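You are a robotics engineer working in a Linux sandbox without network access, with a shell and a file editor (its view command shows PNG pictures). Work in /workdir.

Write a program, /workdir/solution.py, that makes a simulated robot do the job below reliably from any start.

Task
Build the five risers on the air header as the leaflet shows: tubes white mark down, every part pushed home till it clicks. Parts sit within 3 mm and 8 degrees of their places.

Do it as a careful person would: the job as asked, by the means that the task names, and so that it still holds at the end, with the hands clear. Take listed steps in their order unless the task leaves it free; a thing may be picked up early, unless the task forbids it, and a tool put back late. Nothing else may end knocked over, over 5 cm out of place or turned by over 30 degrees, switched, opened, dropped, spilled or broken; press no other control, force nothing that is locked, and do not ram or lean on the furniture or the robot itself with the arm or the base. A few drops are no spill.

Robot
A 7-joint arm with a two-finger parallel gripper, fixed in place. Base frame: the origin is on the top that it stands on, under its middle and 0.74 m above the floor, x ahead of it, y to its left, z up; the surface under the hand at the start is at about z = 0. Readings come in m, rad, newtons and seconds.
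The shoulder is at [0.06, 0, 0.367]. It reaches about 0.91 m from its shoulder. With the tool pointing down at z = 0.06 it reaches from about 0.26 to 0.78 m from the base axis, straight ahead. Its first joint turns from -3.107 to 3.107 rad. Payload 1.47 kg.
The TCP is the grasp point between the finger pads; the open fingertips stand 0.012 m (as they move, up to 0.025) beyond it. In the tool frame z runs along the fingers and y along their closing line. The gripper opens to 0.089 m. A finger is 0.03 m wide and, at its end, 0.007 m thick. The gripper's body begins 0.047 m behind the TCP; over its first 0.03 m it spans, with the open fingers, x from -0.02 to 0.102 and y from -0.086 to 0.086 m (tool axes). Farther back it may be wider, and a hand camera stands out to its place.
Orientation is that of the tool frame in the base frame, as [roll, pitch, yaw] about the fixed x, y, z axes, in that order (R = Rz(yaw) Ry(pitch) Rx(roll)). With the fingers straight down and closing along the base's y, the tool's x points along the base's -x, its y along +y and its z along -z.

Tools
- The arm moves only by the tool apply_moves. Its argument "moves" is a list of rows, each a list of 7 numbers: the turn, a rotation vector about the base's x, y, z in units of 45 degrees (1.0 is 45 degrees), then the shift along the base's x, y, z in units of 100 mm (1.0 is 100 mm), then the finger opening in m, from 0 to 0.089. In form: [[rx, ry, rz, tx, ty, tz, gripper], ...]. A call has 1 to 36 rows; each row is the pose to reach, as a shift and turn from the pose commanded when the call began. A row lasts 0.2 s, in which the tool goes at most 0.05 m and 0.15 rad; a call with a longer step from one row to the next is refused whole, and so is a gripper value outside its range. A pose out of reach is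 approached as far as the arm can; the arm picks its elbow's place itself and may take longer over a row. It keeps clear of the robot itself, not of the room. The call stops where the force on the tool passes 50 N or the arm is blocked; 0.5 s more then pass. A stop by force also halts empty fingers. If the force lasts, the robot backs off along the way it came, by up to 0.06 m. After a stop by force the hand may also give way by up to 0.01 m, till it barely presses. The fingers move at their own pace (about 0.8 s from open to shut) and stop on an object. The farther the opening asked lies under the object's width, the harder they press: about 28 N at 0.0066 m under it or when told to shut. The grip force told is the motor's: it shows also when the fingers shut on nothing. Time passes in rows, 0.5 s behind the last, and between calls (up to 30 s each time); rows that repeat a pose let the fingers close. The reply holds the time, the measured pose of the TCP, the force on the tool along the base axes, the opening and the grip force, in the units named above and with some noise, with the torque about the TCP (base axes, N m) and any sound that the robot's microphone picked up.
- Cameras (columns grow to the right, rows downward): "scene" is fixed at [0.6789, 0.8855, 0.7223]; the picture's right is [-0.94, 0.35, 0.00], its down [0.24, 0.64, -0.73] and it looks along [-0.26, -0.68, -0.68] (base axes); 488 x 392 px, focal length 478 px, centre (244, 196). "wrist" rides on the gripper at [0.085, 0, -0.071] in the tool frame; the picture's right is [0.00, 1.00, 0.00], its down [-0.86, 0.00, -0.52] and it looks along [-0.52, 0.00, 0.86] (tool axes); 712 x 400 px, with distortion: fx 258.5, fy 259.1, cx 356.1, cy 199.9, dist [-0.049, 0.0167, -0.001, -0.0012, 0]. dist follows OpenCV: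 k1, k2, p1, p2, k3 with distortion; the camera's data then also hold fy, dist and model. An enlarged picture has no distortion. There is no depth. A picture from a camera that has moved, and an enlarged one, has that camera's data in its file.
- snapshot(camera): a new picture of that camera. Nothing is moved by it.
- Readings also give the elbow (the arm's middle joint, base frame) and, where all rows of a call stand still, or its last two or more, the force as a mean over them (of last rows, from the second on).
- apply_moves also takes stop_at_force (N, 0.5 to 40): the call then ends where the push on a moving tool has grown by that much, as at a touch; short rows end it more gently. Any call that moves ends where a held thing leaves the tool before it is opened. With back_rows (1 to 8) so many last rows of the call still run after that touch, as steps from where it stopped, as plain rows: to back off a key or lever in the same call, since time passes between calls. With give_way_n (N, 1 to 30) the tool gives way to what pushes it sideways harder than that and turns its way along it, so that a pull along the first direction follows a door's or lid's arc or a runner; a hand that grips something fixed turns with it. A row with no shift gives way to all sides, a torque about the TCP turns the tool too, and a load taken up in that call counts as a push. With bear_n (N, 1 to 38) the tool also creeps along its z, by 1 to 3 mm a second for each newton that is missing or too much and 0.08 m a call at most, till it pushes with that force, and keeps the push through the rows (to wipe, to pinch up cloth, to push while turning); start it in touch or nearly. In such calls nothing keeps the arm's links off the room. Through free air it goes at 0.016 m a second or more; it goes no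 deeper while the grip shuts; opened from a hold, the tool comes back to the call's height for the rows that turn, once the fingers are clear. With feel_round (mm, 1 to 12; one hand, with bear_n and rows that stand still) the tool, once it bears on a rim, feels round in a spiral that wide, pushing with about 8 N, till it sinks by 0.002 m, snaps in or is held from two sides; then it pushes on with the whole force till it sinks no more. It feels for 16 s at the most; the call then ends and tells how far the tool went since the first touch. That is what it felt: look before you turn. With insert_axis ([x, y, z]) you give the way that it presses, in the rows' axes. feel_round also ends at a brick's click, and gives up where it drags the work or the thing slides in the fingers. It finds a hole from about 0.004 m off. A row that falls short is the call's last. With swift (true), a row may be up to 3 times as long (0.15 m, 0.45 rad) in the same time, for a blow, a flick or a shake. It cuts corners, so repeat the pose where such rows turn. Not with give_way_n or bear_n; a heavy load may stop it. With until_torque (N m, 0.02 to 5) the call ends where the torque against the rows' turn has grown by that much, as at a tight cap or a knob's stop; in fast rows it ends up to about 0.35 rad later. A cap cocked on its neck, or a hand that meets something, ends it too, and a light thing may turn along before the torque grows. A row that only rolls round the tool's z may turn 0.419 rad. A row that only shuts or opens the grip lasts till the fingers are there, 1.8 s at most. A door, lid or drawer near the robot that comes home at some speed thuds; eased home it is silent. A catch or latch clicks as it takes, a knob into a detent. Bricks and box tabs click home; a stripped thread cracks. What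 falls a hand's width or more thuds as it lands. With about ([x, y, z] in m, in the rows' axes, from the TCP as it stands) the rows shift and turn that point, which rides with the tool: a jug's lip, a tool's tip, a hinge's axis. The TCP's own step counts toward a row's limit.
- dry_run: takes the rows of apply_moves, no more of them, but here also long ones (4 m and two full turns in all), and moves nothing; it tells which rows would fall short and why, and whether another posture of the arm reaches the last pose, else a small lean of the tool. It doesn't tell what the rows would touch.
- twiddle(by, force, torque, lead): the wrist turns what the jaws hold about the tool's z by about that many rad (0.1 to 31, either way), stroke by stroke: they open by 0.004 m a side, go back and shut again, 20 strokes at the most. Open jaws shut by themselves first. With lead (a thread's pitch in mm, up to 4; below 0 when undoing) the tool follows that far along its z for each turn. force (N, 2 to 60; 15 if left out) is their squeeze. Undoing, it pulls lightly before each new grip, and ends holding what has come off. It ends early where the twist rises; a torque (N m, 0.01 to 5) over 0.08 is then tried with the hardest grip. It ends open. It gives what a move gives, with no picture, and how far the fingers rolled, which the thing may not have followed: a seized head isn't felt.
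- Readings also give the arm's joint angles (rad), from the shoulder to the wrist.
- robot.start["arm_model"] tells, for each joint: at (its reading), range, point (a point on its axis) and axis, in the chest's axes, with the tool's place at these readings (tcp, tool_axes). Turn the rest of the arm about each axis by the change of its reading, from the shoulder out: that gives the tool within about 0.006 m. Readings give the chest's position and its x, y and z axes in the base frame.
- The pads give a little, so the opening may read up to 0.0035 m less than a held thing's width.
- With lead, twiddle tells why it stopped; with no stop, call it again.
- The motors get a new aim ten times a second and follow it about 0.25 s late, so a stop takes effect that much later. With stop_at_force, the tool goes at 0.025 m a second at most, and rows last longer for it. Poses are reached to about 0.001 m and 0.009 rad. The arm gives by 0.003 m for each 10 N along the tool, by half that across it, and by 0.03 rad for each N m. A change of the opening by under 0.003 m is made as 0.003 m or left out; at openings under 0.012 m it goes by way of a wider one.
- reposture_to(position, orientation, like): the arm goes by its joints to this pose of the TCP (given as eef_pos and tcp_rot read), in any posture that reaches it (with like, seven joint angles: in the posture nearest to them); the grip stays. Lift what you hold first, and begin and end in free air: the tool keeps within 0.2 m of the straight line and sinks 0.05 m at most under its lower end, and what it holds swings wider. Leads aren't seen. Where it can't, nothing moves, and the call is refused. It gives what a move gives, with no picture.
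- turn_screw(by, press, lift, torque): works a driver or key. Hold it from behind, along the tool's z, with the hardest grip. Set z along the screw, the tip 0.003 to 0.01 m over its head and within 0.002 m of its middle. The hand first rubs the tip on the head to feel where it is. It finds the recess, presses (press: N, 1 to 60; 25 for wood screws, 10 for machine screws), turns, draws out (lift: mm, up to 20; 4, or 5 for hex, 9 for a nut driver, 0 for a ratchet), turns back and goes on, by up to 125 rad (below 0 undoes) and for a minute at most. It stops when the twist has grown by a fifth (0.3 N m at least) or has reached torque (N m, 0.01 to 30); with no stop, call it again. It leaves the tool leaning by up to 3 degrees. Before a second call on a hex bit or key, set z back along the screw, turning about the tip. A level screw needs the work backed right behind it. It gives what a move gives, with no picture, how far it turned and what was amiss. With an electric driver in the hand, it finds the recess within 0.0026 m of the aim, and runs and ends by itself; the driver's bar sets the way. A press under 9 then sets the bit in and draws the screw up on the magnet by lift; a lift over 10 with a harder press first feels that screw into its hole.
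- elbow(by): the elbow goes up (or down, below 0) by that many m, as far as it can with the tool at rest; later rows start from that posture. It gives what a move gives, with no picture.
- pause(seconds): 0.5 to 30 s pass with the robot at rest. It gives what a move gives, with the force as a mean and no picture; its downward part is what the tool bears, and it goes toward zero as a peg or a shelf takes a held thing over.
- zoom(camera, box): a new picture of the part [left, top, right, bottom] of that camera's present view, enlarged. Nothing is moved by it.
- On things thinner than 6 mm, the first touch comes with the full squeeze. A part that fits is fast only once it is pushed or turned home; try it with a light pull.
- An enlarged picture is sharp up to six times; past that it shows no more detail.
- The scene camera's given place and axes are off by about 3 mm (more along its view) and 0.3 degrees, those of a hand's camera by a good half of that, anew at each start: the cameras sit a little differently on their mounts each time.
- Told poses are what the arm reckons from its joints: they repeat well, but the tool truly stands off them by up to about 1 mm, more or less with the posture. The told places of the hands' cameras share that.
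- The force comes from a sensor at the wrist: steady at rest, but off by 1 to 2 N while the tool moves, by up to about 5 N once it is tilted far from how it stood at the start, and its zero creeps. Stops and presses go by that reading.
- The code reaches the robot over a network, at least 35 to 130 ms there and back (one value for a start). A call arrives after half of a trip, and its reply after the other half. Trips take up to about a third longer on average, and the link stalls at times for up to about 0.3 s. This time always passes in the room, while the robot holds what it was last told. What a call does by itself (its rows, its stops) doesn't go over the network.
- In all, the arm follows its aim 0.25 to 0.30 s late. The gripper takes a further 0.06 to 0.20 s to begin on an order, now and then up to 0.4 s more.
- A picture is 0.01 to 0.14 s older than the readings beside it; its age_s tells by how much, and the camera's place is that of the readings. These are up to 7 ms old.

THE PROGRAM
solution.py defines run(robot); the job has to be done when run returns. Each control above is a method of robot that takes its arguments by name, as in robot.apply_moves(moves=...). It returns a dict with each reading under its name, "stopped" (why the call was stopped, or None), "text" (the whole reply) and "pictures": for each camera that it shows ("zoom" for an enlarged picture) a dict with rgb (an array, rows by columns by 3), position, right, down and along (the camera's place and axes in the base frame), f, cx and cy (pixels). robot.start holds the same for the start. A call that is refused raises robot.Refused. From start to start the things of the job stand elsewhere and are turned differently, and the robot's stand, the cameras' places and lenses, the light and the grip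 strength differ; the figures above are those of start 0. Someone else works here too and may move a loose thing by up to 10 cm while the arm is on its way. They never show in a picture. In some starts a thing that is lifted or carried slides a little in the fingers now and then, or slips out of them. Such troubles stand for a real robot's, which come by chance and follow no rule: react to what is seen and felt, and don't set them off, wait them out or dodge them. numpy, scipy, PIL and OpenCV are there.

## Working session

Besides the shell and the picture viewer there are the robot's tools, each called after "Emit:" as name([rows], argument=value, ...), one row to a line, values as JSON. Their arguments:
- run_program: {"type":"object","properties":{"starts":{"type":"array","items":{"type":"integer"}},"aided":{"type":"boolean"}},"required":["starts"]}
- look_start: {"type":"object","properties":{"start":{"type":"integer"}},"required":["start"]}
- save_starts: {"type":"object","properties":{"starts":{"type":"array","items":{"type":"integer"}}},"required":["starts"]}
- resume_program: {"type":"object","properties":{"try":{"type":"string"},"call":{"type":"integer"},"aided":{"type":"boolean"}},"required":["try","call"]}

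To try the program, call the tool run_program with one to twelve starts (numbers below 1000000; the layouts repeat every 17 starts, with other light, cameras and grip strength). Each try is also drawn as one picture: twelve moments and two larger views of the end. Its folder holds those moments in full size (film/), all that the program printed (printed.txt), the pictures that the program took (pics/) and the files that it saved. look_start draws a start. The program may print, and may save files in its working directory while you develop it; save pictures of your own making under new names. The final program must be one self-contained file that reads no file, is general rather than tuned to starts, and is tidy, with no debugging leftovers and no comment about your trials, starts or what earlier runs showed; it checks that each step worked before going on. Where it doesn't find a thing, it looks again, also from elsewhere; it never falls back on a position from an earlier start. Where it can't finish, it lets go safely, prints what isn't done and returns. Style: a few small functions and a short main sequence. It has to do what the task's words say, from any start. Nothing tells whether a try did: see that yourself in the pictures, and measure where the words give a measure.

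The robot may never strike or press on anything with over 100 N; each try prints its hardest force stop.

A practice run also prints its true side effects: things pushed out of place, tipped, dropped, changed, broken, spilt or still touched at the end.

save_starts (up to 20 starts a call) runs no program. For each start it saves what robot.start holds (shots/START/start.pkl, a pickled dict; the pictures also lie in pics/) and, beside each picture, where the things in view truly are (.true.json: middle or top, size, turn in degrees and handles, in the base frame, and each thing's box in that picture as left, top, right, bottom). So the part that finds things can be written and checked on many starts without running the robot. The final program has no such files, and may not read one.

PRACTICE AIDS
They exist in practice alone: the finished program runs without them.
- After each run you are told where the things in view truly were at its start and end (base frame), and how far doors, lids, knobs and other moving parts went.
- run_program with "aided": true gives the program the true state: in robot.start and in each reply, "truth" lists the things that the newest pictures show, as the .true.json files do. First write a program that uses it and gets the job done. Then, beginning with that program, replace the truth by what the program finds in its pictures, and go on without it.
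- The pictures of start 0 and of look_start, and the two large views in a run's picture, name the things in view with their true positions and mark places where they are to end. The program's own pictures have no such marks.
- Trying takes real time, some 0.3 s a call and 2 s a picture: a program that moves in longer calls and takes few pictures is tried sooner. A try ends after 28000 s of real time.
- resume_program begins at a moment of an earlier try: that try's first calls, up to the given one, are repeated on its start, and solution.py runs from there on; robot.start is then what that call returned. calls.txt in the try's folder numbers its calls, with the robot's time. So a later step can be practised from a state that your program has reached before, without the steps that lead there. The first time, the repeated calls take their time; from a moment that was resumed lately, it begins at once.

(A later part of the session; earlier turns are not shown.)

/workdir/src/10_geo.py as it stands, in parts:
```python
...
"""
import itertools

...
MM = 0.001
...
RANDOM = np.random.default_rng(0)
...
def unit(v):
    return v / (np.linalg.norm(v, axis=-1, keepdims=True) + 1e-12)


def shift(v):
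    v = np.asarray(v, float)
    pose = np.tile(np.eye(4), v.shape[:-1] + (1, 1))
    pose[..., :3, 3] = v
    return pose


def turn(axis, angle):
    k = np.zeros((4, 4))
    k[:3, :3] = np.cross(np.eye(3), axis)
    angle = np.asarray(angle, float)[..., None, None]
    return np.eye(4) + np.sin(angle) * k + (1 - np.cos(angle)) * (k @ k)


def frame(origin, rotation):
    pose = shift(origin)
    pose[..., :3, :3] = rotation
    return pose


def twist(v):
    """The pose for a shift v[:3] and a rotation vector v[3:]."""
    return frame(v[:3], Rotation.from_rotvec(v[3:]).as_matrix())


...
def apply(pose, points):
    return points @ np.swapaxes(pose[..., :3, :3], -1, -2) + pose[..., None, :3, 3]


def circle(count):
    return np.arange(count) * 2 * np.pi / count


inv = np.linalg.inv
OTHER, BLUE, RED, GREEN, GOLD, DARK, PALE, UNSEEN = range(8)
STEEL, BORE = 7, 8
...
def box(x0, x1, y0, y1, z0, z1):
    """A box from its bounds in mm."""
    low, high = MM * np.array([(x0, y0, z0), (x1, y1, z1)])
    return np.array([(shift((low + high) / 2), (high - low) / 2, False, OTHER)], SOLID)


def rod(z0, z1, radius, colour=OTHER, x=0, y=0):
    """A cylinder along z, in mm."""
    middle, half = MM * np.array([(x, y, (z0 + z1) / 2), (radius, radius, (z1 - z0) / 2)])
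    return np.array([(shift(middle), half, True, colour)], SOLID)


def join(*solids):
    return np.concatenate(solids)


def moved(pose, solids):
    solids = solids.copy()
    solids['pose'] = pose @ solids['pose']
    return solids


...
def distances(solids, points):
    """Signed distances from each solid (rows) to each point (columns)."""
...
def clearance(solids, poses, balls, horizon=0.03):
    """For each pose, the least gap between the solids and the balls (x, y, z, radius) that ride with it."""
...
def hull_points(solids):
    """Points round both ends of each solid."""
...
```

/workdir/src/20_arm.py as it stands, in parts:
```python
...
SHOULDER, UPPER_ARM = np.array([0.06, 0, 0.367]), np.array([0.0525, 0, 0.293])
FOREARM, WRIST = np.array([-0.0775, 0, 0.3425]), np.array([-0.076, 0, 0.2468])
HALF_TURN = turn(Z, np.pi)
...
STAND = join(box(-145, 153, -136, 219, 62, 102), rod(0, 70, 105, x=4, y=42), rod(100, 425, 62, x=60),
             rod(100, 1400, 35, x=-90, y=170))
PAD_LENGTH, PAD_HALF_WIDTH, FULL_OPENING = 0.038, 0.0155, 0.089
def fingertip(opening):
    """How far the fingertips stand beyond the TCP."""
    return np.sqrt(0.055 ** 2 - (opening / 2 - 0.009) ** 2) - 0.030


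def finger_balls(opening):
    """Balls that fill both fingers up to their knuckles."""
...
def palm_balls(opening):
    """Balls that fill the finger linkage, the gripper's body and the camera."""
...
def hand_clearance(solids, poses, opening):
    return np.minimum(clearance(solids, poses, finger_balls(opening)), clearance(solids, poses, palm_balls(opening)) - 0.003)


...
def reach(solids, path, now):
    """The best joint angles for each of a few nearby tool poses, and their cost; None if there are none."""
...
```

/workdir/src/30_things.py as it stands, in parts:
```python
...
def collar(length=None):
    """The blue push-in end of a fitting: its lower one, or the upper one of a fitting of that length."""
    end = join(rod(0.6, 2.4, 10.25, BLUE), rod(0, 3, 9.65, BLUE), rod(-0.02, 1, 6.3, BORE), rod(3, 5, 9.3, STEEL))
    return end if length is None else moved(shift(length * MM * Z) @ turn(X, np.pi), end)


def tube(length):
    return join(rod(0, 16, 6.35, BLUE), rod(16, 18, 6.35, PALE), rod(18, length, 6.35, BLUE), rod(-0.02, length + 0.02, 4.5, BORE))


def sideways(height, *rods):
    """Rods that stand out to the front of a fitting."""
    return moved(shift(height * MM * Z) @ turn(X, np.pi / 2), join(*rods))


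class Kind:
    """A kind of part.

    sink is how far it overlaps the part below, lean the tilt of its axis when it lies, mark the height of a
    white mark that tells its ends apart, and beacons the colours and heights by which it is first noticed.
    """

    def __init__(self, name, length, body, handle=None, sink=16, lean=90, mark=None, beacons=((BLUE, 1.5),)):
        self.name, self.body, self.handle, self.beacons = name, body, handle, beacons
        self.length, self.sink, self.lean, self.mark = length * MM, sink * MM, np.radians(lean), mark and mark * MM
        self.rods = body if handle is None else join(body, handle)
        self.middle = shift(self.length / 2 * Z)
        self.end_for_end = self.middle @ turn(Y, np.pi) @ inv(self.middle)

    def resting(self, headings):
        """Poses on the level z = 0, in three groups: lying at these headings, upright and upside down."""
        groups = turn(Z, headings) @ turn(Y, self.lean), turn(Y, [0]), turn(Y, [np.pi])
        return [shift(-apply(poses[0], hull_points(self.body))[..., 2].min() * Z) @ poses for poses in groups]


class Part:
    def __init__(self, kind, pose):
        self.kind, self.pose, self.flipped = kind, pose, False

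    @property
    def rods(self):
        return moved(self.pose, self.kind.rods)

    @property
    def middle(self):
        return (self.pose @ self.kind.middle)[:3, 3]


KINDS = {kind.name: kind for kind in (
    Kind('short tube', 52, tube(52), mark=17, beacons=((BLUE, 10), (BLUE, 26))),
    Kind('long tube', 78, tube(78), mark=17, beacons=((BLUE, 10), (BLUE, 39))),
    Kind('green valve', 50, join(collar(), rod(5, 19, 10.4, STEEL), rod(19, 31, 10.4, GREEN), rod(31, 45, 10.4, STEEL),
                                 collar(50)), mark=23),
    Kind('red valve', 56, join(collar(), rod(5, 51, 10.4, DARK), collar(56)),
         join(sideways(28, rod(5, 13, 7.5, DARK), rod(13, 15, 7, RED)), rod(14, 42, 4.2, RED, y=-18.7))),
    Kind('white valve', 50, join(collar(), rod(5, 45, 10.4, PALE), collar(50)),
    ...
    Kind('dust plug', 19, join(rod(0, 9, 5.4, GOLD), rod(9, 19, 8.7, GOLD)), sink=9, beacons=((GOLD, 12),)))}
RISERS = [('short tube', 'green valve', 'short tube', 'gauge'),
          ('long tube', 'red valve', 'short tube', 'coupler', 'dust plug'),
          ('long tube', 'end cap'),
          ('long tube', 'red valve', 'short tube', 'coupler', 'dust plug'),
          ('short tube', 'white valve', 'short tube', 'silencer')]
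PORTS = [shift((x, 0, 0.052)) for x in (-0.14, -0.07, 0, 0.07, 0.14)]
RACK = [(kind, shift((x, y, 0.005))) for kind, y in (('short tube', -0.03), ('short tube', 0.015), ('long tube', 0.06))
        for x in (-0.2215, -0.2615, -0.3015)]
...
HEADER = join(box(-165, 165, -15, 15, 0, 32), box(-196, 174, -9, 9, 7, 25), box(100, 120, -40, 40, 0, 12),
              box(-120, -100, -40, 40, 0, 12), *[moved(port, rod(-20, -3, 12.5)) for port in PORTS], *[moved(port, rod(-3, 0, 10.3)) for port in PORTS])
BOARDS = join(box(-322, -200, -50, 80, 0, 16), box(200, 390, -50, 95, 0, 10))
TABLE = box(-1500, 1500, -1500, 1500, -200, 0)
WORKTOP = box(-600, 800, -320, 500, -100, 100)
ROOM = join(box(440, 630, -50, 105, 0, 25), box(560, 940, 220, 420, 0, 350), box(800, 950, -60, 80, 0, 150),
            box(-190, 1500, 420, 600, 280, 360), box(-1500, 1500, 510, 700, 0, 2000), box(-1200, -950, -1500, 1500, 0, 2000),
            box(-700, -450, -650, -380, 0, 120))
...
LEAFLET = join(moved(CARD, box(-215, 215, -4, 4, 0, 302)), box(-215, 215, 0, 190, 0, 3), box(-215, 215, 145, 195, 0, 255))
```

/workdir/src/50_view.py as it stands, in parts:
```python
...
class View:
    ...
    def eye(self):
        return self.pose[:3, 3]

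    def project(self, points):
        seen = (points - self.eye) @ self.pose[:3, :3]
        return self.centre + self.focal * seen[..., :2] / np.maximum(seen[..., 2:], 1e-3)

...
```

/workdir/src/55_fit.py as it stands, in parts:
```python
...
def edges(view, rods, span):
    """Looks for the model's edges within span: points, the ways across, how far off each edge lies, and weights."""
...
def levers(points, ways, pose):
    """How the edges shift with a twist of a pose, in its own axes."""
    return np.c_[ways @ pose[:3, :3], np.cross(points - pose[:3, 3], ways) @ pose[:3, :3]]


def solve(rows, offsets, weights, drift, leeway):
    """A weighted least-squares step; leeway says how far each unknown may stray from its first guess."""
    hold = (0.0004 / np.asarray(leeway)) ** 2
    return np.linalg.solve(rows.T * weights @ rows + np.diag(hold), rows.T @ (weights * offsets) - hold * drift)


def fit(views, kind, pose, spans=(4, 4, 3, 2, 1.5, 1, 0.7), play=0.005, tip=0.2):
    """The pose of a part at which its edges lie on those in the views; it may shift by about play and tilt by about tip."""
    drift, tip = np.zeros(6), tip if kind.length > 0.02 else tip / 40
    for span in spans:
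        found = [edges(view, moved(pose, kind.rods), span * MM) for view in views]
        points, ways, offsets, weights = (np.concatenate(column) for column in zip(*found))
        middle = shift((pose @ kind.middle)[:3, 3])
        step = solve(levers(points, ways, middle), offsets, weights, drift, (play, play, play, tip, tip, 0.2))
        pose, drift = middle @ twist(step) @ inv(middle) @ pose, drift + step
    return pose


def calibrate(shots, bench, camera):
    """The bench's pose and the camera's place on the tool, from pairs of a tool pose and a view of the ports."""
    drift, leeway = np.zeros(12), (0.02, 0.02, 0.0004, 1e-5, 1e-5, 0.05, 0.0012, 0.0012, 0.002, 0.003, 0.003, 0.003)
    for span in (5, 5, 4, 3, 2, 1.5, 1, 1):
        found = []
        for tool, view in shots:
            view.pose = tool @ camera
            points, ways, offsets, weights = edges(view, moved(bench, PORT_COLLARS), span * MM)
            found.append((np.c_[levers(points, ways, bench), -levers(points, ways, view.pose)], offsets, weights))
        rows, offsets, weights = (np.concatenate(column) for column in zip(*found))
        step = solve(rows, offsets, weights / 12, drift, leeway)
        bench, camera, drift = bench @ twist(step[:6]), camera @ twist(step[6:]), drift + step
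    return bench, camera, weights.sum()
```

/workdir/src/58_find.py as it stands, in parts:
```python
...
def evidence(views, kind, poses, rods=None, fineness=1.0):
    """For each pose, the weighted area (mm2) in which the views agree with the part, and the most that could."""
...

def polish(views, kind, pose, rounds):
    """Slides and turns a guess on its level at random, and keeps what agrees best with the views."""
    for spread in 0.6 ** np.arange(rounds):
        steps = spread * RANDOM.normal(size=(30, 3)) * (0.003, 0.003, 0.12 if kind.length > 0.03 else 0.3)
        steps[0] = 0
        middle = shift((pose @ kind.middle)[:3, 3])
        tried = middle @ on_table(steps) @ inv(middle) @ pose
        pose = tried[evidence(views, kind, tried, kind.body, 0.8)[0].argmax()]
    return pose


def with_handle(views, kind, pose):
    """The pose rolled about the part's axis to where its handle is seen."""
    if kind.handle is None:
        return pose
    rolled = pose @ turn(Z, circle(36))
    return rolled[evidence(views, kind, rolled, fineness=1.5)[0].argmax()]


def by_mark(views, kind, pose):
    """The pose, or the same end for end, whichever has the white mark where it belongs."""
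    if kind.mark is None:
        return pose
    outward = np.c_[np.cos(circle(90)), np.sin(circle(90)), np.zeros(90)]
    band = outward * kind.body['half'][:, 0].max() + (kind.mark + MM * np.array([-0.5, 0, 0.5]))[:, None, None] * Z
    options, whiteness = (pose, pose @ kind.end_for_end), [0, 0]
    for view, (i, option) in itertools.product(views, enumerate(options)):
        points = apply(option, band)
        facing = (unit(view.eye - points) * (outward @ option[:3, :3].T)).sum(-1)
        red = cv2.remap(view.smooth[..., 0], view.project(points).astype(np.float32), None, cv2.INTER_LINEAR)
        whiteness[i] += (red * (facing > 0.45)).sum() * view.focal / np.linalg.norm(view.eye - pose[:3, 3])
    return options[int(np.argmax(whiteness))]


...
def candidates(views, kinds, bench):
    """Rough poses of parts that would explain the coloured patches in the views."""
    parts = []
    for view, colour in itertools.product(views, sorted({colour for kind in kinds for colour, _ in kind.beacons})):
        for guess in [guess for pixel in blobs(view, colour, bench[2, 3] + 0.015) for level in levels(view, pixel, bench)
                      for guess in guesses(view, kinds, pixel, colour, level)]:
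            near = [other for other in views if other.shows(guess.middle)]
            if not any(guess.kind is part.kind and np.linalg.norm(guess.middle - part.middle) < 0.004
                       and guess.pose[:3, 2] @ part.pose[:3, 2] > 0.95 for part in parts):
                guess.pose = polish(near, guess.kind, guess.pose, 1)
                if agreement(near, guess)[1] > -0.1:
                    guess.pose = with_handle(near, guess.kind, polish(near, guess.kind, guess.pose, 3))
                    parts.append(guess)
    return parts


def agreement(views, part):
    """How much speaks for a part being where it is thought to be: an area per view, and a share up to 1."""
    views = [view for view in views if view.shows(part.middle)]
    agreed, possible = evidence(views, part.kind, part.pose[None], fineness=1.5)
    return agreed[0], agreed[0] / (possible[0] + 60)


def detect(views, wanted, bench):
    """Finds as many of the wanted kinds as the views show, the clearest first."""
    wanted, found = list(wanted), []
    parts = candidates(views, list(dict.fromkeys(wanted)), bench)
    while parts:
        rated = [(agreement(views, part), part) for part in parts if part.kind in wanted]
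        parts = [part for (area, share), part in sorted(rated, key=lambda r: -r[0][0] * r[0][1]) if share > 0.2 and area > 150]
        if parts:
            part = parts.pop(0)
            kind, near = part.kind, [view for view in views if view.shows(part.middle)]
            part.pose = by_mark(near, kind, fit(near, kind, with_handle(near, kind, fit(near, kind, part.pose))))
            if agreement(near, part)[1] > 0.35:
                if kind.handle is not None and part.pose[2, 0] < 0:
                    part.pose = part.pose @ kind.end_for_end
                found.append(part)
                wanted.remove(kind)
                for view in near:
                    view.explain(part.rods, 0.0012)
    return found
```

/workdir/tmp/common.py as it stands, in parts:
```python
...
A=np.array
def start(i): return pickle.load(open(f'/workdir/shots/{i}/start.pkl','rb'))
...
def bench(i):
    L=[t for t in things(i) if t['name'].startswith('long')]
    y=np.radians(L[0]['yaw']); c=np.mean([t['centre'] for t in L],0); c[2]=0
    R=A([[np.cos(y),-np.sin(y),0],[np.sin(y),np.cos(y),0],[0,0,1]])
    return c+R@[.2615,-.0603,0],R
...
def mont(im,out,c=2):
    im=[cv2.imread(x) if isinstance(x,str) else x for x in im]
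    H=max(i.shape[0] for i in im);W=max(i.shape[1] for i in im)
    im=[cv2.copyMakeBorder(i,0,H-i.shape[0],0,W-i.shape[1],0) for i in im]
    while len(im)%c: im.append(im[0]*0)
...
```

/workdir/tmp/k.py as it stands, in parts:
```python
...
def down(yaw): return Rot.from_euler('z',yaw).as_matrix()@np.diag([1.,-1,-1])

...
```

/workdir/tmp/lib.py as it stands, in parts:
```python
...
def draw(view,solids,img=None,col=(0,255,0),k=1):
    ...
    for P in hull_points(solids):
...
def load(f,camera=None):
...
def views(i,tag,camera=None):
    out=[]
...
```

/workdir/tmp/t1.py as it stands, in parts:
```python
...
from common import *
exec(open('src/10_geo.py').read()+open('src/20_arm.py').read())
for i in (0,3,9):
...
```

View /workdir/tmp/a.png

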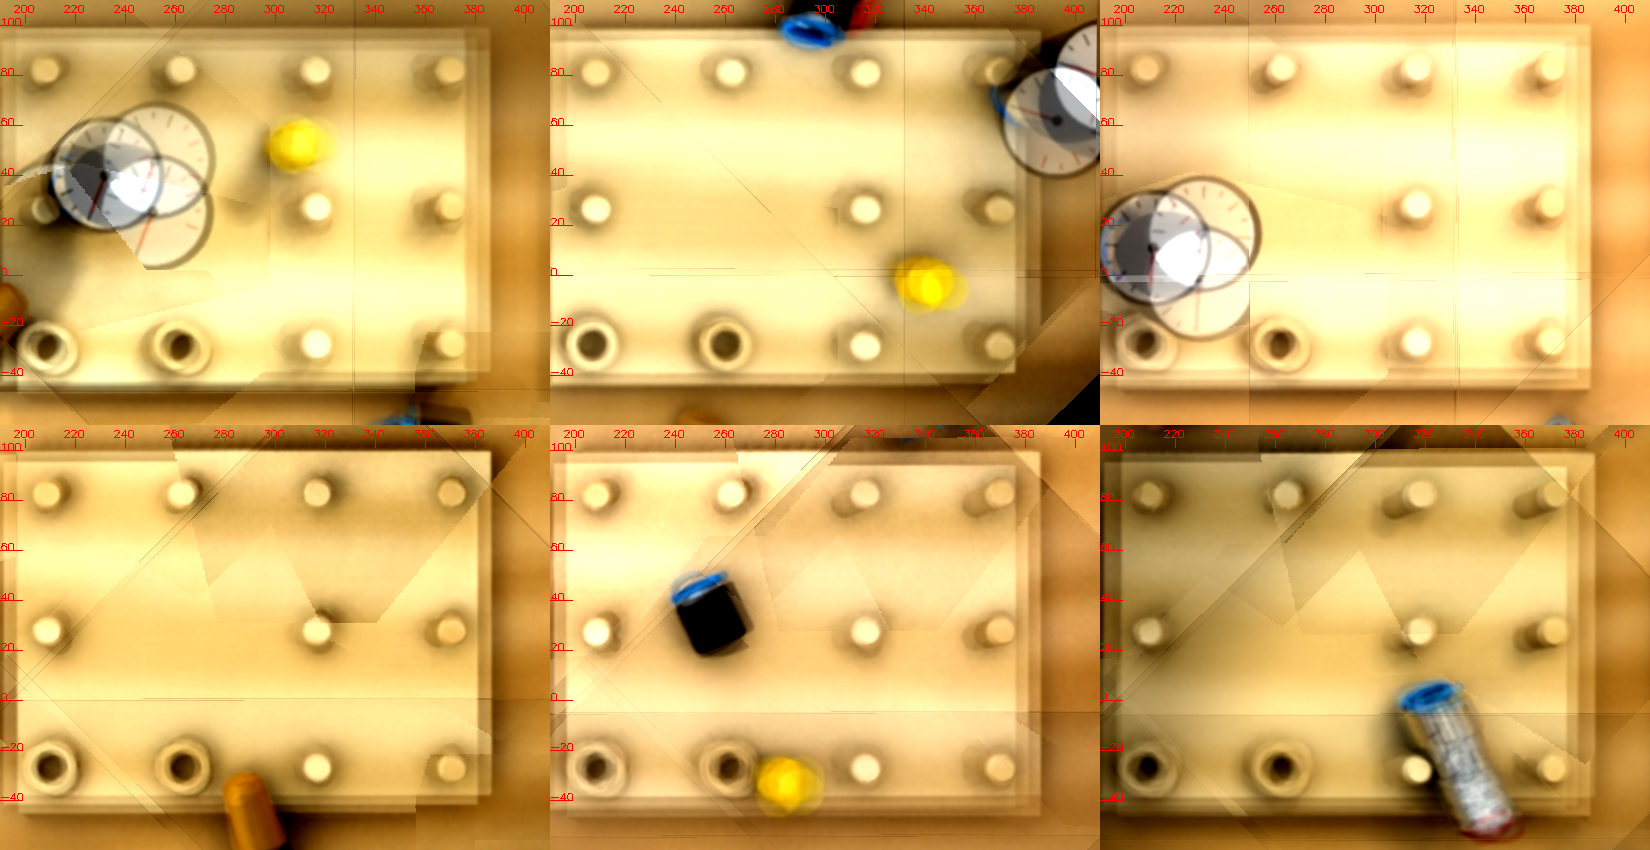

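```bash
cd /workdir && python - <<'E'
import re
def sub(f,a,b):
    s=open(f).read(); assert s.count(a)==1,(f,a,s.count(a)); open(f,'w').write(s.replace(a,b))
f='src/30_things.py'
s=open(f).read()
i=s.index('class Kind:'); j=s.index('RISERS = [')
s=s[:i]+'''class Kind:
    """A kind of part, in mm.

    grips are the round stretches (from, to, width) that the fingers may hold, sink is how far the part overlaps
    the one below, lean the tilt of its axis when it lies, mark the height of a white mark that tells its ends
    apart, and beacons the colours and heights by which it is first noticed.
    """

    def __init__(self, name, length, body, grips, handle=None, sink=16, lean=90, mark=None, beacons=((BLUE, 1.5),)):
        self.name, self.body, self.grips, self.handle, self.beacons = name, body, MM * np.array(grips), handle, beacons
        self.length, self.sink, self.lean, self.mark = length * MM, sink * MM, np.radians(lean), mark and mark * MM
        self.radius = body['half'][:, 0].max()
        extras = [] if handle is None else [handle]
        self.rods, self.hull = join(body, *extras), join(rod(0, length, self.radius / MM), *extras)
        self.middle = shift(self.length / 2 * Z)
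        self.end_for_end = self.middle @ turn(Y, np.pi) @ inv(self.middle)

    def resting(self, headings):
        """Poses on the level z = 0, in three groups: lying at these headings, upright and upside down."""
        groups = turn(Z, headings) @ turn(Y, -self.lean), turn(Y, [0]), turn(Y, [np.pi])
        return [shift(-apply(poses[0], hull_points(self.body))[..., 2].min() * Z) @ poses for poses in groups]


class Part:
    def __init__(self, kind, pose):
        self.kind, self.pose = kind, pose

    @property
    def rods(self):
        return moved(self.pose, self.kind.rods)

    @property
    def middle(self):
        return (self.pose @ self.kind.middle)[:3, 3]

    def skin(self, pose):
        """Balls of no size all over the part, in the frame of a pose."""
        hull = hull_points(moved(inv(pose) @ self.pose, self.kind.hull))
        points = np.linspace(hull[:, :16:2], hull[:, 16::2], 4).reshape(-1, 3)
        return np.c_[points, np.zeros(len(points))]


KINDS = {kind.name: kind for kind in (
    Kind('short tube', 52, tube(52), [(0, 52, 12.7)], mark=17, beacons=((BLUE, 10), (BLUE, 26))),
    Kind('long tube', 78, tube(78), [(0, 78, 12.7)], mark=17, beacons=((BLUE, 10), (BLUE, 39))),
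    Kind('green valve', 50, join(collar(), rod(5, 19, 10.4, STEEL), rod(19, 31, 10.4, GREEN), rod(31, 45, 10.4, STEEL),
                                 collar(50)), [(1, 49, 20.8)], mark=23),
    Kind('red valve', 56, join(collar(), rod(5, 51, 10.4, DARK), collar(56)), [(1, 55, 20.8)],
         join(sideways(28, rod(5, 13, 7.5, DARK), rod(13, 15, 7, RED)), rod(14, 42, 4.2, RED, y=-18.7))),
    Kind('white valve', 50, join(collar(), rod(5, 45, 10.4, PALE), collar(50)), [(1, 49, 20.8)],
         sideways(25, rod(5, 14, 5, GOLD), rod(16.5, 22.5, 6.2, GOLD))),
    Kind('coupler', 60, join(collar(), rod(5, 21.5, 10.4, STEEL), rod(21.5, 35, 8.8, STEEL), rod(35, 57, 9.7, STEEL),
                             rod(57, 60, 9.2, RED), rod(59, 60.02, 6, BORE)), [(35, 57, 19.4), (1, 21.5, 20.8)],
         beacons=((BLUE, 1.5), (RED, 58.5))),
    Kind('end cap', 26, join(collar(), rod(5, 26, 10.4, DARK)), [(1, 26, 20.8)]),
    Kind('silencer', 55, join(collar(), rod(5, 21, 10.4, DARK), rod(21, 32, 9.2, GOLD), rod(32, 44, 8.3, GOLD),
                              rod(44, 55, 7.4, GOLD)), [(1, 21, 20.8)]),
    Kind('gauge', 44, join(collar(), rod(5, 26, 10.4, STEEL), rod(26, 44, 21, DARK), rod(43, 44.02, 19, PALE)),
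         [(26, 44, 42), (1, 26, 20.8)], lean=67, beacons=((BLUE, 1.5), (PALE, 44))),
    Kind('dust plug', 19, join(rod(0, 9, 5.4, GOLD), rod(9, 19, 8.7, GOLD)), [(9, 19, 17.4)], sink=9,
         beacons=((GOLD, 12),)))}
'''+s[j:]
open(f,'w').write(s)
sub(f,"""              box(-120, -100, -40, 40, 0, 12), *[moved(port, rod(-20, -3, 12.5)) for port in PORTS], *[moved(port, rod(-3, 0, 10.3)) for port in PORTS])
BOARDS = join(box(-322, -200, -50, 80, 0, 16), box(200, 390, -50, 95, 0, 10))
""","""              box(-120, -100, -40, 40, 0, 12),
              *[moved(port, join(rod(-20, -3, 12.5), rod(-3, 0, 10.3))) for port in PORTS])
BOARDS = join(box(-322, -200, -50, 80, 0, 16), box(195, 384, -43, 97, 0, 10))
PEGS = join(*[rod(10, 20.5, 11 if x < 300 and y < 0 else 6, x=x, y=y)
              for x in (208.5, 262.5, 316.5, 370.5) for y in (-27.5, 27.5, 82.5) if (x, y) != (262.5, 27.5)])
""")
f='src/55_fit.py'
s=open(f).read(); i=s.index('def fit('); j=s.index('def calibrate(')
s=s[:i]+'''def fit(views, kind, pose, play, axes=np.eye(3)):
    """The pose at which a part's edges lie on those in the views; play says how far it may shift and turn on the axes."""
    drift = np.zeros(6)
    for span in (4, 4, 3, 2, 1.5, 1, 0.7):
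        found = [edges(view, moved(pose, kind.rods), span * MM) for view in views]
        points, ways, offsets, weights = (np.concatenate(column) for column in zip(*found))
        middle = frame((pose @ kind.middle)[:3, 3], axes)
        step = solve(levers(points, ways, middle), offsets, weights, drift, play)
        pose, drift = middle @ twist(step) @ inv(middle) @ pose, drift + step
    return pose


'''+s[j:]
open(f,'w').write(s)
f='src/58_find.py'
s=open(f).read(); i=s.index('def polish('); j=s.index('def with_handle(')
s=s[:i]+'''def polish(views, kind, pose, rounds, play, axes=np.eye(3)):
    """Shifts and turns a guess at random, by about play on the axes, and keeps what agrees best with the views."""
    for spread in 0.6 ** np.arange(rounds):
        steps = spread * RANDOM.normal(size=(30, 6)) * play
        steps[0] = 0
        middle = frame((pose @ kind.middle)[:3, 3], axes)
        tried = middle @ twist(steps) @ inv(middle) @ pose
        pose = tried[evidence(views, kind, tried, kind.body, 0.8)[0].argmax()]
    return pose


'''+s[j:]
open(f,'w').write(s)
sub(f,"""                guess.pose = polish(near, guess.kind, guess.pose, 1)
""","""                play = (0.003, 0.003, 0, 0, 0, 0.12 if guess.kind.length > 0.03 else 0.3)
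                guess.pose = polish(near, guess.kind, guess.pose, 1, play)
""")
sub(f,"polish(near, guess.kind, guess.pose, 3))","polish(near, guess.kind, guess.pose, 3, play))")
sub(f,"""            part.pose = by_mark(near, kind, fit(near, kind, with_handle(near, kind, fit(near, kind, part.pose))))
""","""            tip = 0.2 if kind.length > 0.02 else 0.005
            play = (0.005, 0.005, 0.005, tip, tip, 0.2)
            pose = with_handle(near, kind, fit(near, kind, part.pose, play))
            part.pose = by_mark(near, kind, fit(near, kind, pose, play))
""")
sub(f,"kind.body['half'][:, 0].max() + (","kind.radius + (")
sub('src/10_geo.py','''    """The pose for a shift v[:3] and a rotation vector v[3:]."""
    return frame(v[:3], Rotation.from_rotvec(v[3:]).as_matrix())''','''    """The pose for a shift v[:3] and a rotation vector v[3:]."""
    return frame(v[..., :3], Rotation.from_rotvec(v[..., 3:]).as_matrix())''')
E
cat > src/60_plan.py <<'E'
# ---------------------------------------------------------------- planning grasps

SPARE, BACK, UP = 0.010, shift(-0.06 * Z), shift(0.05 * Z)
DOWNWARD = turn(X, np.pi)


def grasps(kind, stretch, pitch):
    """Tool poses, in the part's frame and on its +x side, whose pads hold a stretch at a pitch; and their costs."""
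    (low, high, width), sin, cos = stretch, np.sin(pitch), np.cos(pitch)
    tip, heights = fingertip(width), np.arange(-0.06, 0.06, 0.0005)
    laps, poses, costs = MM * np.array([7.5, 9, 10.5, 12, 15, 18, 22, 27, 33]), [], []
    for bite in (0.0045, 0.007, PAD_HALF_WIDTH * abs(cos) + 0.010 * sin):
        aside = PAD_HALF_WIDTH * abs(cos) + tip * sin - bite
        across, along = -aside * cos - heights * sin, aside * sin - heights * cos
        first, last = heights[(np.abs(across) < PAD_HALF_WIDTH) & (along < tip) & (along > tip - PAD_LENGTH)][[0, -1]]
        for height in np.r_[high - laps - first, low + laps - last]:
            contact = min(high, height + last) - max(low, height + first)
            if contact > 0.007:
                poses.append(shift((aside, 0, height)) @ turn(Y, pitch) @ DOWNWARD)
                costs.append(100 * max(0, 0.018 - contact) + 120 * max(0, 0.010 - bite))
    poses, costs = np.array(poses), np.array(costs)
    fits = hand_clearance(kind.body, poses, width + 0.001) > 0
    return poses[fits], costs[fits]


def stance_costs(solids, tools, width):
    """How ill each tool pose suits for gripping or letting go; infinite where the hand has no room."""
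    wrists = (tools @ shift(-WRIST[2] * Z))[..., :3, 3]
    gaps, near = np.zeros(tools.shape[:-2]), (wrists[..., 2] > 0.07) & (np.linalg.norm(wrists - SHOULDER, axis=-1) < 0.72)
    gaps[near] = clearance(solids, tools[near], np.r_[finger_balls(width), finger_balls(width + SPARE)])
    near &= gaps > 0.0015
    roomy = np.zeros_like(gaps)
    roomy[near] = clearance(solids, tools[near], palm_balls(width + SPARE))
    outward = (tools[..., :3, 3] - SHOULDER) * (1, 1, 0)
    easy = unit(unit(outward) * np.clip(np.linalg.norm(outward, axis=-1, keepdims=True) / 0.3 - 1.6, -0.3, 1.5) - Z)
    costs = 1 - (tools[..., :3, 2] * easy).sum(-1) + 250 * np.maximum(0, 0.005 - gaps) + 40 * np.maximum(0, 0.02 - roomy)
    return np.where(roomy > 0.006, costs, np.inf)


def has_room(solids, tool, width):
    """Whether the open hand can come in along its fingers and the shut hand go straight up."""
    shares = np.linspace(0, 1, 7)[:, None]
    return min(hand_clearance(solids, tool @ shift(shares * BACK[:3, 3]), width + SPARE).min(),
               hand_clearance(solids, shift(shares * UP[:3, 3]) @ tool, width).min()) > 0.001


def best_stance(solids, tools, costs, width, now):
    """Cost, index and postures (backed off, there, lifted) of the best tool pose that the arm reaches; or None."""
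    found = []
    for i in np.argsort(costs):
        if len(found) == 3 or not np.isfinite(costs[i]):
            break
        way = reach(solids, [tools[i] @ BACK, tools[i], UP @ tools[i]], now)
        if way and has_room(solids, tools[i], width):
            found.append((costs[i] + way[1], i, way[0]))
    return min(found, key=lambda stance: stance[0], default=None)


class Plan:
    """How a part is moved: the tool's pose on it and at the goal, and the postures from which each is neared."""

    def __init__(self, cost, width, grasp, pick_q, goal, place_q):
        self.cost, self.width, self.grasp, self.pick_q, self.goal, self.place_q = cost, width, grasp, pick_q, goal, place_q


def plan_move(solids, part, goals, now):
    """The best way to bring a part to one of the goals, poses for which it is held from its +x side; or None."""
    kind = part.kind
    rolls = turn(Z, np.arctan2(part.pose[2, 1], part.pose[2, 0]) + circle(24))
    around = solids if kind.handle is None else join(solids, moved(part.pose, kind.handle))
    groups = []
    for stretch, pitch in itertools.product(kind.grips, np.radians(np.arange(0, 181, 15))):
        shapes, costs = grasps(kind, stretch, pitch)
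        for shapes in (shapes, shapes @ HALF_TURN)[:2 * bool(len(shapes))]:
            picks = stance_costs(around, part.pose @ rolls @ shapes[:, None], stretch[2])
            some = np.isfinite(picks).any(1)
            places = np.full((len(shapes), len(goals)), np.inf)
            places[some] = stance_costs(solids, goals @ shapes[some, None], stretch[2])
            seen_end_on = (shapes[0, 2, :3] @ unit(Z - X)) ** 4
            totals = costs + seen_end_on + picks.min(1) + places.min(1)
            for i in np.argsort(totals)[:2]:
                groups.append((totals[i], costs[i] + seen_end_on, stretch[2], shapes[i], picks[i], places[i]))
    plans = []
    for total, cost, width, shape, picks, places in sorted(groups, key=lambda group: group[0]):
        if len(plans) == 8 or not np.isfinite(total):
            break
        pick = best_stance(around, part.pose @ rolls @ shape, picks, width, now)
        place = pick and best_stance(solids, goals @ shape, places, width, pick[2][2])
        if place:
            grasp = rolls[pick[1]] @ shape
            goal = goals[place[1]] @ shape @ inv(grasp)
            plans.append(Plan(cost + pick[0] + place[0], width, grasp, pick[2][0], goal, place[2][2]))
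    return min(plans, key=lambda plan: plan.cost, default=None)


E
cat > src/65_shop.py <<'E'
# ---------------------------------------------------------------- what is known of the workplace

class Shop:
    """Where the bench and the leaflet are, which parts are loose, and which are fast on each riser."""

    def __init__(self, bench, leaflet):
        self.bench, self.leaflet, self.surveyed = bench, inv(bench) @ leaflet, False
        self.loose, self.fast = [], [[] for _ in RISERS]

    @property
    def parts(self):
        return self.loose + sum(self.fast, [])

    def solids(self, without=None):
        unknown = [] if self.surveyed else [box(-330, 480, -250, 280, 0, 60), box(-322, -200, -50, 80, 0, 85)]
        fixed = join(HEADER, BOARDS, PEGS, TABLE, ROOM, moved(self.leaflet, LEAFLET), *unknown)
        parts = [moved(part.pose, part.kind.hull) for part in self.parts if part is not without]
        return join(STAND, moved(self.bench, fixed), *parts)

    def to_come(self, riser):
        return [KINDS[name] for name in RISERS[riser][len(self.fast[riser]):]]

    def seat(self, riser):
        """The pose that the riser's next part has when it is home."""
        below = sum(part.kind.length - part.kind.sink for part in self.fast[riser])
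        return self.bench @ PORTS[riser] @ shift((below - self.to_come(riser)[0].sink) * Z)

    def missing(self):
        """The kinds that are still needed and whose place is not known."""
        kinds = [kind for riser in range(len(RISERS)) for kind in self.to_come(riser)]
        for part in self.loose:
            kinds.remove(part.kind)
        return kinds


E
cat > tmp/t9.py <<'E'
from lib import *
cal=pickle.load(open('tmp/cal.pkl','rb')); PP=pickle.load(open('tmp/parts.pkl','rb'))
def shop_of(i):
    B,C=cal[i]; F=first(i); shop=Shop(B,B@inv(F['bench'])@F['leaflet']); shop.surveyed=True
    shop.loose=[Part(KINDS[k],B@p) for k,p in RACK]+[Part(KINDS[k],p) for k,p in PP[i]]
    return shop
def job(i):
    shop=shop_of(i); q=A(start(i)['joint angles']); out='%d:'%i; t=time.time()
    while any(shop.to_come(r) for r in range(5)):
        r=min([r for r in range(5) if shop.to_come(r)],key=lambda r:shop.seat(r)[2,3]+shop.to_come(r)[0].length)
        kind=shop.to_come(r)[0]; seat=shop.seat(r); plan=None
        for part in sorted([p for p in shop.loose if p.kind is kind],key=lambda p:np.linalg.norm(p.middle-shop.bench[:3,3])):
            plan=plan_move(shop.solids(part),part,seat@shift(.003*Z)@turn(Z,circle(24)),q)
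            if plan: break
        if plan:
            b=np.degrees(np.arccos(-plan.grasp[2,2]))*(1 if plan.grasp[2,0]<=1e-6 else -1); out+=' %s %.0f/%.1f'%(kind.name[:3],b,plan.cost); q=plan.place_q
        else: out+=' **%s NONE r%.2f t%.0f b%s**'%(kind.name,np.linalg.norm((part.middle-SHOULDER)[:2]),np.degrees(np.arccos(part.pose[2,2])),(apply(inv(shop.bench),part.middle[None])[0]*1000).round())
        shop.loose.remove(part); part.pose=seat; shop.fast[r].append(part)
    return out+' %.0fs'%(time.time()-t)
if __name__=='__main__':
    from multiprocessing import Pool
    S=[int(a) for a in sys.argv[1:]] or range(17)
    with Pool(2) as pool:
        for r in pool.imap(job,S): print(r,flush=True)
E
export OMP_NUM_THREADS=1 OPENBLAS_NUM_THREADS=1; time python tmp/t9.py 0 3
```

```text
0: sho 30/2.9 sho 45/2.2 lon 45/2.3 lon 30/2.3 lon 45/2.6 whi 75/4.1 gre 75/5.5 end 60/4.3 red 60/6.0 red -105/8.7 sho 30/2.4 sho 30/2.1 gau 15/1.8 sho 30/2.5 sho 30/2.2 **silencer NONE r0.10 t96 b[416. -60.   8.]** cou 75/4.5 cou 45/3.8 dus 0/3.0 dus 15/3.3 15s
3: sho 15/2.5 sho 30/1.3 lon 30/1.3 lon 30/1.5 lon 30/1.1 whi 60/3.9 gre 75/3.6 end 75/3.8 red 90/5.8 **red valve NONE r0.83 t89 b[392. -89.  11.]** sho 30/1.7 sho 30/1.4 gau 15/2.6 sho 45/1.7 sho 30/2.1 sil -90/5.3 cou 75/3.7 cou 60/4.4 dus 0/2.8 **dust plug NONE r0.56 t90 b[76. 42.  9.]** 16s
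real	0m16.842s
user	0m27.014s
sys	0m4.921s
```

```bash
cd /workdir && export OMP_NUM_THREADS=1 OPENBLAS_NUM_THREADS=1; time python tmp/t9.py | sed -E 's/ (sho|lon) -?[0-9]+\/[0-3]\.[0-9]//g'
```

```text
0: whi 75/4.1 gre 75/5.5 end 60/4.3 red 60/6.0 red -105/8.7 gau 15/1.8 **silencer NONE r0.10 t96 b[416. -60.   8.]** cou 75/4.5 cou 45/3.8 dus 0/3.0 dus 15/3.3 16s
1: gre -75/4.6 whi 30/3.7 **end cap NONE r0.15 t91 b[366. -69.  11.]** red 75/5.5 red 90/5.6 gau 30/1.3 **silencer NONE r0.32 t80 b[178. -22.  15.]** cou 60/4.0 cou 60/4.3 dus 0/2.7 dus 15/2.5 17s
2: **green valve NONE r0.39 t90 b[ -7. -42.  11.]** whi 75/5.1 end 75/4.8 red 90/5.0 red 60/4.1 gau 30/1.9 **silencer NONE r0.12 t95 b[262. -87.  10.]** cou 75/4.9 cou -90/4.9 dus 15/2.7 dus 30/3.6 18s
3: whi 60/3.9 gre 75/3.6 end 75/3.8 red 90/5.8 **red valve NONE r0.83 t89 b[392. -89.  11.]** gau 15/2.6 sil -90/5.3 cou 75/3.7 cou 60/4.4 dus 0/2.8 **dust plug NONE r0.56 t90 b[76. 42.  9.]** 17s
4: whi -90/7.5 gre 60/4.4 end -90/5.9 red 75/6.3 **red valve NONE r0.83 t91 b[415.  17.   9.]** gau 30/2.5 sil 60/5.2 cou 75/3.7 cou 75/3.5 dus 0/2.7 dus -60/7.1 17s
5: gre 75/5.5 whi 75/3.9 end -90/6.5 red 90/5.4 red 75/6.8 **gauge NONE r0.15 t180 b[ 218. -132.   23.]** sil 75/5.0 cou 75/3.8 cou 75/5.2 dus 30/3.9 dus 30/3.3 17s
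6: whi 60/3.8 gre -90/5.6 **end cap NONE r0.76 t90 b[251. -93.  11.]** red 105/7.7 red 75/6.4 gau 15/1.9 sil -75/6.9 cou 75/3.4 **coupler NONE r0.82 t92 b[ 315. -105.   11.]** dus 0/3.1 **dust plug NONE r0.76 t90 b[270. -61.  10.]** 16s
7: whi 60/3.8 **green valve NONE r0.45 t90 b[-64. -55.  10.]** **end cap NONE r0.64 t90 b[209. 169.  10.]** red 75/5.3 **red valve NONE r0.76 t90 b[301.  -5.  21.]** gau 30/2.1 sil 75/4.5 cou 75/3.8 cou 75/4.5 dus 15/2.9 dus 15/4.1 16s
8: gre 75/3.8 whi 75/3.7 end 60/3.7 red 30/4.6 red 90/5.1 gau 15/1.5 sil 30/3.7 cou 75/4.7 **coupler NONE r0.13 t91 b[ 339. -115.   11.]** dus 0/2.6 dus 15/2.8 16s
9: gre 75/4.5 whi 75/4.1 end 75/5.1 red 90/5.1 red 75/6.5 gau 15/1.4 **silencer NONE r0.44 t94 b[68. 35.  9.]** cou 75/3.6 **coupler NONE r0.14 t91 b[ 333. -119.   10.]** dus 15/5.0 dus 15/3.7 16s
10: **green valve NONE r0.45 t90 b[-41.  49.  10.]** **white valve NONE r0.75 t91 b[249. 122.  10.]** **end cap NONE r0.82 t90 b[361.   1.  20.]** red 60/6.9 **red valve NONE r0.82 t90 b[340.  64.  21.]** gau 15/1.1 sil 75/4.0 cou 75/4.1 cou 45/6.5 dus 0/3.6 dus -15/3.8 16s
11: whi 75/3.2 gre 75/4.4 end -90/5.6 red 60/4.6 **red valve NONE r0.58 t91 b[179.  58.  11.]** gau 45/2.3 sil 75/3.9 cou 75/4.3 **coupler NONE r0.78 t88 b[398. 172.  10.]** dus -15/3.7 **dust plug NONE r0.81 t90 b[ 366. -100.   12.]** 16s
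12: gre 60/4.7 whi 60/3.7 **end cap NONE r0.09 t89 b[398. -85.  11.]** red 90/5.2 **red valve NONE r0.38 t86 b[145.  48.  11.]** gau 30/1.3 sil 75/4.0 cou 105/6.7 cou 75/4.2 dus 15/3.0 dus 15/2.6 17s
13: whi 75/4.6 gre 75/4.4 end 30/5.1 **red valve NONE r0.20 t90 b[404.  44.   9.]** **red valve NONE r0.13 t103 b[404. -31.  15.]** gau 15/1.5 sil 75/4.7 cou 75/4.5 **coupler NONE r0.36 t91 b[154.  36.   9.]** dus 15/2.8 **dust plug NONE r0.22 t180 b[262. -78.   9.]** 18s
14: **green valve NONE r0.22 t89 b[386.  20.  19.]** whi 30/4.7 end 75/4.6 red 75/6.8 red 60/4.8 gau 30/1.5 sil 60/4.2 cou 75/4.8 cou 105/4.8 dus 0/2.5 dus 15/2.7 17s
15: whi 75/3.6 gre 75/4.0 **end cap NONE r0.81 t89 b[373. 151.   9.]** red 45/7.1 red 45/5.1 gau 15/2.1 **silencer NONE r0.78 t96 b[343.  79.  19.]** **coupler NONE r0.72 t92 b[289. 169.   9.]** **coupler NONE r0.81 t90 b[ 312. -115.   10.]** dus 15/3.1 **dust plug NONE r0.96 t180 b[520.  43.   7.]** 15s
16: gre 75/4.2 whi 75/3.8 end 75/4.1 red 45/5.6 **red valve NONE r0.23 t89 b[357.  52.  20.]** gau 30/1.4 sil 90/4.0 cou 75/4.1 cou 75/4.2 dus 0/2.8 dus 15/2.1 16s
real	2m29.442s
user	3m54.304s
sys	0m44.981s
```

```bash
cd /workdir && python - <<'E'
def sub(f,a,b):
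    s=open(f).read(); assert s.count(a)==1,(f,a,s.count(a)); open(f,'w').write(s.replace(a,b))
f='src/60_plan.py'
s=open(f).read(); i=s.index('def grasps('); j=s.index('def stance_costs(')
s=s[:i]+'''def pad_poses(low, high, width, pitch):
    """Tool poses, on the +x side of a rod along z, whose pads hold it between two heights at a pitch; and their costs."""
    sin, cos, tip, heights = np.sin(pitch), np.cos(pitch), fingertip(width), np.arange(-0.06, 0.06, 0.0005)
    laps, poses, costs = MM * np.array([7.5, 9, 10.5, 12, 15, 18, 22, 27, 33]), [], []
    for bite in (0.0045, 0.007, PAD_HALF_WIDTH * abs(cos) + 0.010 * sin):
        aside = PAD_HALF_WIDTH * abs(cos) + tip * sin - bite
        across, along = -aside * cos - heights * sin, aside * sin - heights * cos
        first, last = heights[(np.abs(across) < PAD_HALF_WIDTH) & (along < tip) & (along > tip - PAD_LENGTH)][[0, -1]]
        for height in np.r_[high - laps - first, low + laps - last]:
            contact = min(high, height + last) - max(low, height + first)
            if contact > 0.007:
                poses.append(shift((aside, 0, height)) @ turn(Y, pitch) @ DOWNWARD)
                costs.append(100 * max(0, 0.018 - contact) + 120 * max(0, 0.010 - bite))
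    return np.array(poses), np.array(costs)


@functools.cache
def grasps(kind):
    """Groups (width, tool poses in the part's frame, costs) of like grasps: round the part, or on its two ends."""
    holds = [(np.eye(4), stretch, 0) for stretch in kind.grips]
    holds.append((kind.middle @ turn(X, np.pi / 2), (-0.007, 0.007, kind.length), 1))
    groups = []
    for (base, stretch, extra), pitch in itertools.product(holds, np.radians(np.arange(0, 181, 15))):
        poses, costs = pad_poses(*stretch, pitch)
        fits = hand_clearance(kind.body, base @ poses, stretch[2] + 0.001) > 0
        for poses in (base @ poses[fits], base @ poses[fits] @ HALF_TURN)[:2 * fits.any()]:
            seen_end_on = (poses[0, 2, :3] @ unit(Z - X)) ** 4
            groups.append((stretch[2], poses, costs[fits] + extra + seen_end_on))
    return groups


'''+s[j:]
i=s.index('    groups = []\n    for stretch, pitch in'); j=s.index('    plans = []')
s=s[:i]+'''    groups = []
    for width, shapes, costs in grasps(kind):
        picks = stance_costs(around, part.pose @ rolls @ shapes[:, None], width)
        places, some = np.full((len(shapes), len(goals)), np.inf), np.isfinite(picks).any(1)
        places[some] = stance_costs(solids, goals @ shapes[some, None], width)
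        totals = costs + picks.min(1) + places.min(1)
        groups += [(totals[i], costs[i], width, shapes[i], picks[i], places[i]) for i in np.argsort(totals)[:3]]
'''+s[j:]
open(f,'w').write(s)
sub('src/10_geo.py','import itertools','import functools\nimport itertools')
s=open('src/65_shop.py').read().rstrip()+'''

    def lay_bys(self, part):
        """Poses for a part lying just over a few free and handy spots of the table."""
        spots = apply(self.bench, np.mgrid[-0.2:0.44:0.02, -0.17:0.2:0.02, 0:1].reshape(3, -1).T)
        solids = self.solids(part)
        solids = solids[solids['pose'][:, 2, 3] > -0.05]
        room = np.minimum(distances(solids, spots + 0.01 * Z).min(0), distances(solids, spots + 0.2 * Z).min(0) - 0.08)
        merit = np.minimum(room, 0.08) - 0.3 * np.abs(np.linalg.norm((spots - SHOULDER)[:, :2], axis=1) - 0.5)
        lying = shift(0.0015 * Z) @ part.kind.resting(circle(12))[0]
        lying[:, :2, 3] -= (lying @ part.kind.middle)[:, :2, 3]
        best = np.argsort(-merit - 0.01 * RANDOM.random(len(spots)))[:3]
        return (shift(spots[best, None]) @ lying).reshape(-1, 4, 4)


'''
open('src/65_shop.py','w').write(s)
sub('tmp/t9.py',"""        else: out+=' **%s NONE r""","""        elif (plan:=plan_move(shop.solids(part),part,shop.lay_bys(part),q)):
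            b=np.degrees(np.arccos(-plan.grasp[2,2]))*(1 if plan.grasp[2,0]<=1e-6 else -1); end=abs(plan.grasp[2,1])>.9; tl=np.degrees(np.arccos(-(part.pose@plan.grasp)[2,2])); rl=np.degrees(np.arcsin((part.pose@plan.grasp)[2,1]))
            part.pose=shift(-.0015*Z)@plan.goal; p2=plan_move(shop.solids(part),part,seat@shift(.003*Z)@turn(Z,circle(24)),q)
            out+=' [%s %s t%.0f r%.0f %.1f->%s]'%(kind.name[:3],'END' if end else '%.0f'%b,tl,rl,plan.cost,'%.1f'%p2.cost if p2 else '**NONE**')
        else: out+=' **%s NONE r""")
E
export OMP_NUM_THREADS=1 OPENBLAS_NUM_THREADS=1; time python tmp/t9.py | sed -E 's/ [a-z]{3} -?[0-9]+\/[0-5]\.[0-9]//g'
```

```text
0: red 60/6.0 red -105/8.7 **silencer NONE r0.10 t96 b[416. -60.   8.]** 21s
1: **end cap NONE r0.15 t91 b[366. -69.  11.]** [sil END t31 r-10 5.4->3.8] 24s
2: [gre END t0 r-0 4.0->3.5] **silencer NONE r0.12 t95 b[262. -87.  10.]** 26s
3: **red valve NONE r0.83 t89 b[392. -89.  11.]** [dus END t15 r-0 6.8->5.2] 22s
4: whi -90/7.5 red 75/6.3 [red END t45 r1 6.9->4.0] dus -60/7.1 23s
5: end -90/6.5 red 75/6.8 **gauge NONE r0.15 t180 b[ 218. -132.   23.]** 22s
6: [end -120 t30 r0 4.7->4.9] red 105/7.7 red 75/6.4 sil -75/6.9 **coupler NONE r0.82 t92 b[ 315. -105.   11.]** **dust plug NONE r0.76 t90 b[270. -61.  10.]** 24s
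7: [gre 90 t0 r0 3.4->3.7] [end END t0 r-0 3.9->3.8] [red END t30 r0 5.7->4.0] 25s
8: [cou END t15 r1 7.2->4.2] 24s
9: red 75/6.5 **silencer NONE r0.44 t94 b[68. 35.  9.]** [cou END t15 r1 6.3->4.1] 24s
10: [gre END t0 r-0 3.5->3.5] [whi -120 t29 r-0 3.6->3.8] [end END t45 r-0 6.9->4.2] red 60/6.5 [red END t45 r0 7.4->4.9] cou 45/6.3 26s
11: [red END t15 r1 4.8->4.1] [cou END t30 r2 5.0->3.9] [dus 60 t33 r-15 6.0->4.8] 27s
12: **end cap NONE r0.09 t89 b[398. -85.  11.]** [red -120 t34 r-0 5.2->5.6] cou 105/6.7 24s
13: [red END t15 r-0 5.1->4.1] **red valve NONE r0.13 t103 b[404. -31.  15.]** [cou END t60 r-1 7.0->3.7] **dust plug NONE r0.22 t180 b[262. -78.   9.]** 29s
14: [gre -120 t34 r15 3.8->4.1] red 75/6.8 25s
15: [end END t45 r1 5.4->4.3] red 45/7.1 [sil END t45 r6 5.3->3.8] [cou END t15 r2 4.5->3.5] **coupler NONE r0.81 t90 b[ 312. -115.   10.]** **dust plug NONE r0.96 t180 b[520.  43.   7.]** 23s
16: [red END t30 r-1 4.5->4.4] 24s
real	3m36.264s
user	5m21.852s
sys	1m26.805s
```

```bash
cd /workdir && export OMP_NUM_THREADS=1 OPENBLAS_NUM_THREADS=1; cat > tmp/t10.py <<'E'
from t9 import *
CASES=[(0,'silencer',416),(1,'end cap',366),(2,'silencer',262),(5,'gauge',218),(12,'end cap',398),(13,'red valve',404.5),(13,'dust plug',262),(9,'silencer',68),(3,'red valve',392),(6,'coupler',315),(6,'dust plug',270),(15,'coupler',312)]
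def case(i,name,x):
    shop=shop_of(i)
    part=min([p for p in shop.loose if p.kind.name==name],key=lambda p:abs(apply(inv(shop.bench),p.middle[None])[0,0]*1000-x)+(1000*p.middle[0] if (i,name)==(13,'red valve') else 0))
    return shop,part
if __name__=='__main__':
    ims=[]
    for i,name,x in CASES:
        shop,part=case(i,name,x); V=views(i,'survey',cal[i][1])
        rad=unit((part.middle-SHOULDER)*[1,1,0]); print(i,name,(part.middle*1000).round(),'axis to radial %.0f'%np.degrees(np.arccos(rad@part.pose[:3,2])))
        def cen(v): return np.abs(v.project(part.middle)/A(v.labels.shape[::-1])-.5).max()
        v=min([v for v in V if agreement([v],part)[1]>.3],key=cen); z=(part.middle-v.eye)@v.pose[:3,2]; u=v.project(part.middle); k=200/(.1*v.focal/z)
        im=draw(v,STAND[:2]); im=cv2.warpAffine(im,A([[k,0,200-k*u[0]],[0,k,200-k*u[1]]]),(400,400),flags=cv2.INTER_CUBIC); cv2.putText(im,'%d %s'%(i,name),(2,14),0,.5,(255,255,255)); ims.append(im)
    mont(ims,'tmp/a.png',4)
E
python tmp/t10.py
```

```text
0 silencer [159. -27.   8.] axis to radial 140
1 end cap [ 144. -121.   11.] axis to radial 133
2 silencer [178.  30.  10.] axis to radial 55
5 gauge [177.  95.  23.] axis to radial 90
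12 end cap [154.   4.  11.] axis to radial 133
13 red valve [189. -39.  15.] axis to radial 80
13 dust plug [256.  95.   9.] axis to radial 90
9 silencer [472. 153.   9.] axis to radial 154
3 red valve [882. 100.  10.] axis to radial 132
6 coupler [ 381. -757.   11.] axis to radial 9
6 dust plug [ 380. -695.   10.] axis to radial 64
15 coupler [ 802. -326.   10.] axis to radial 154
```

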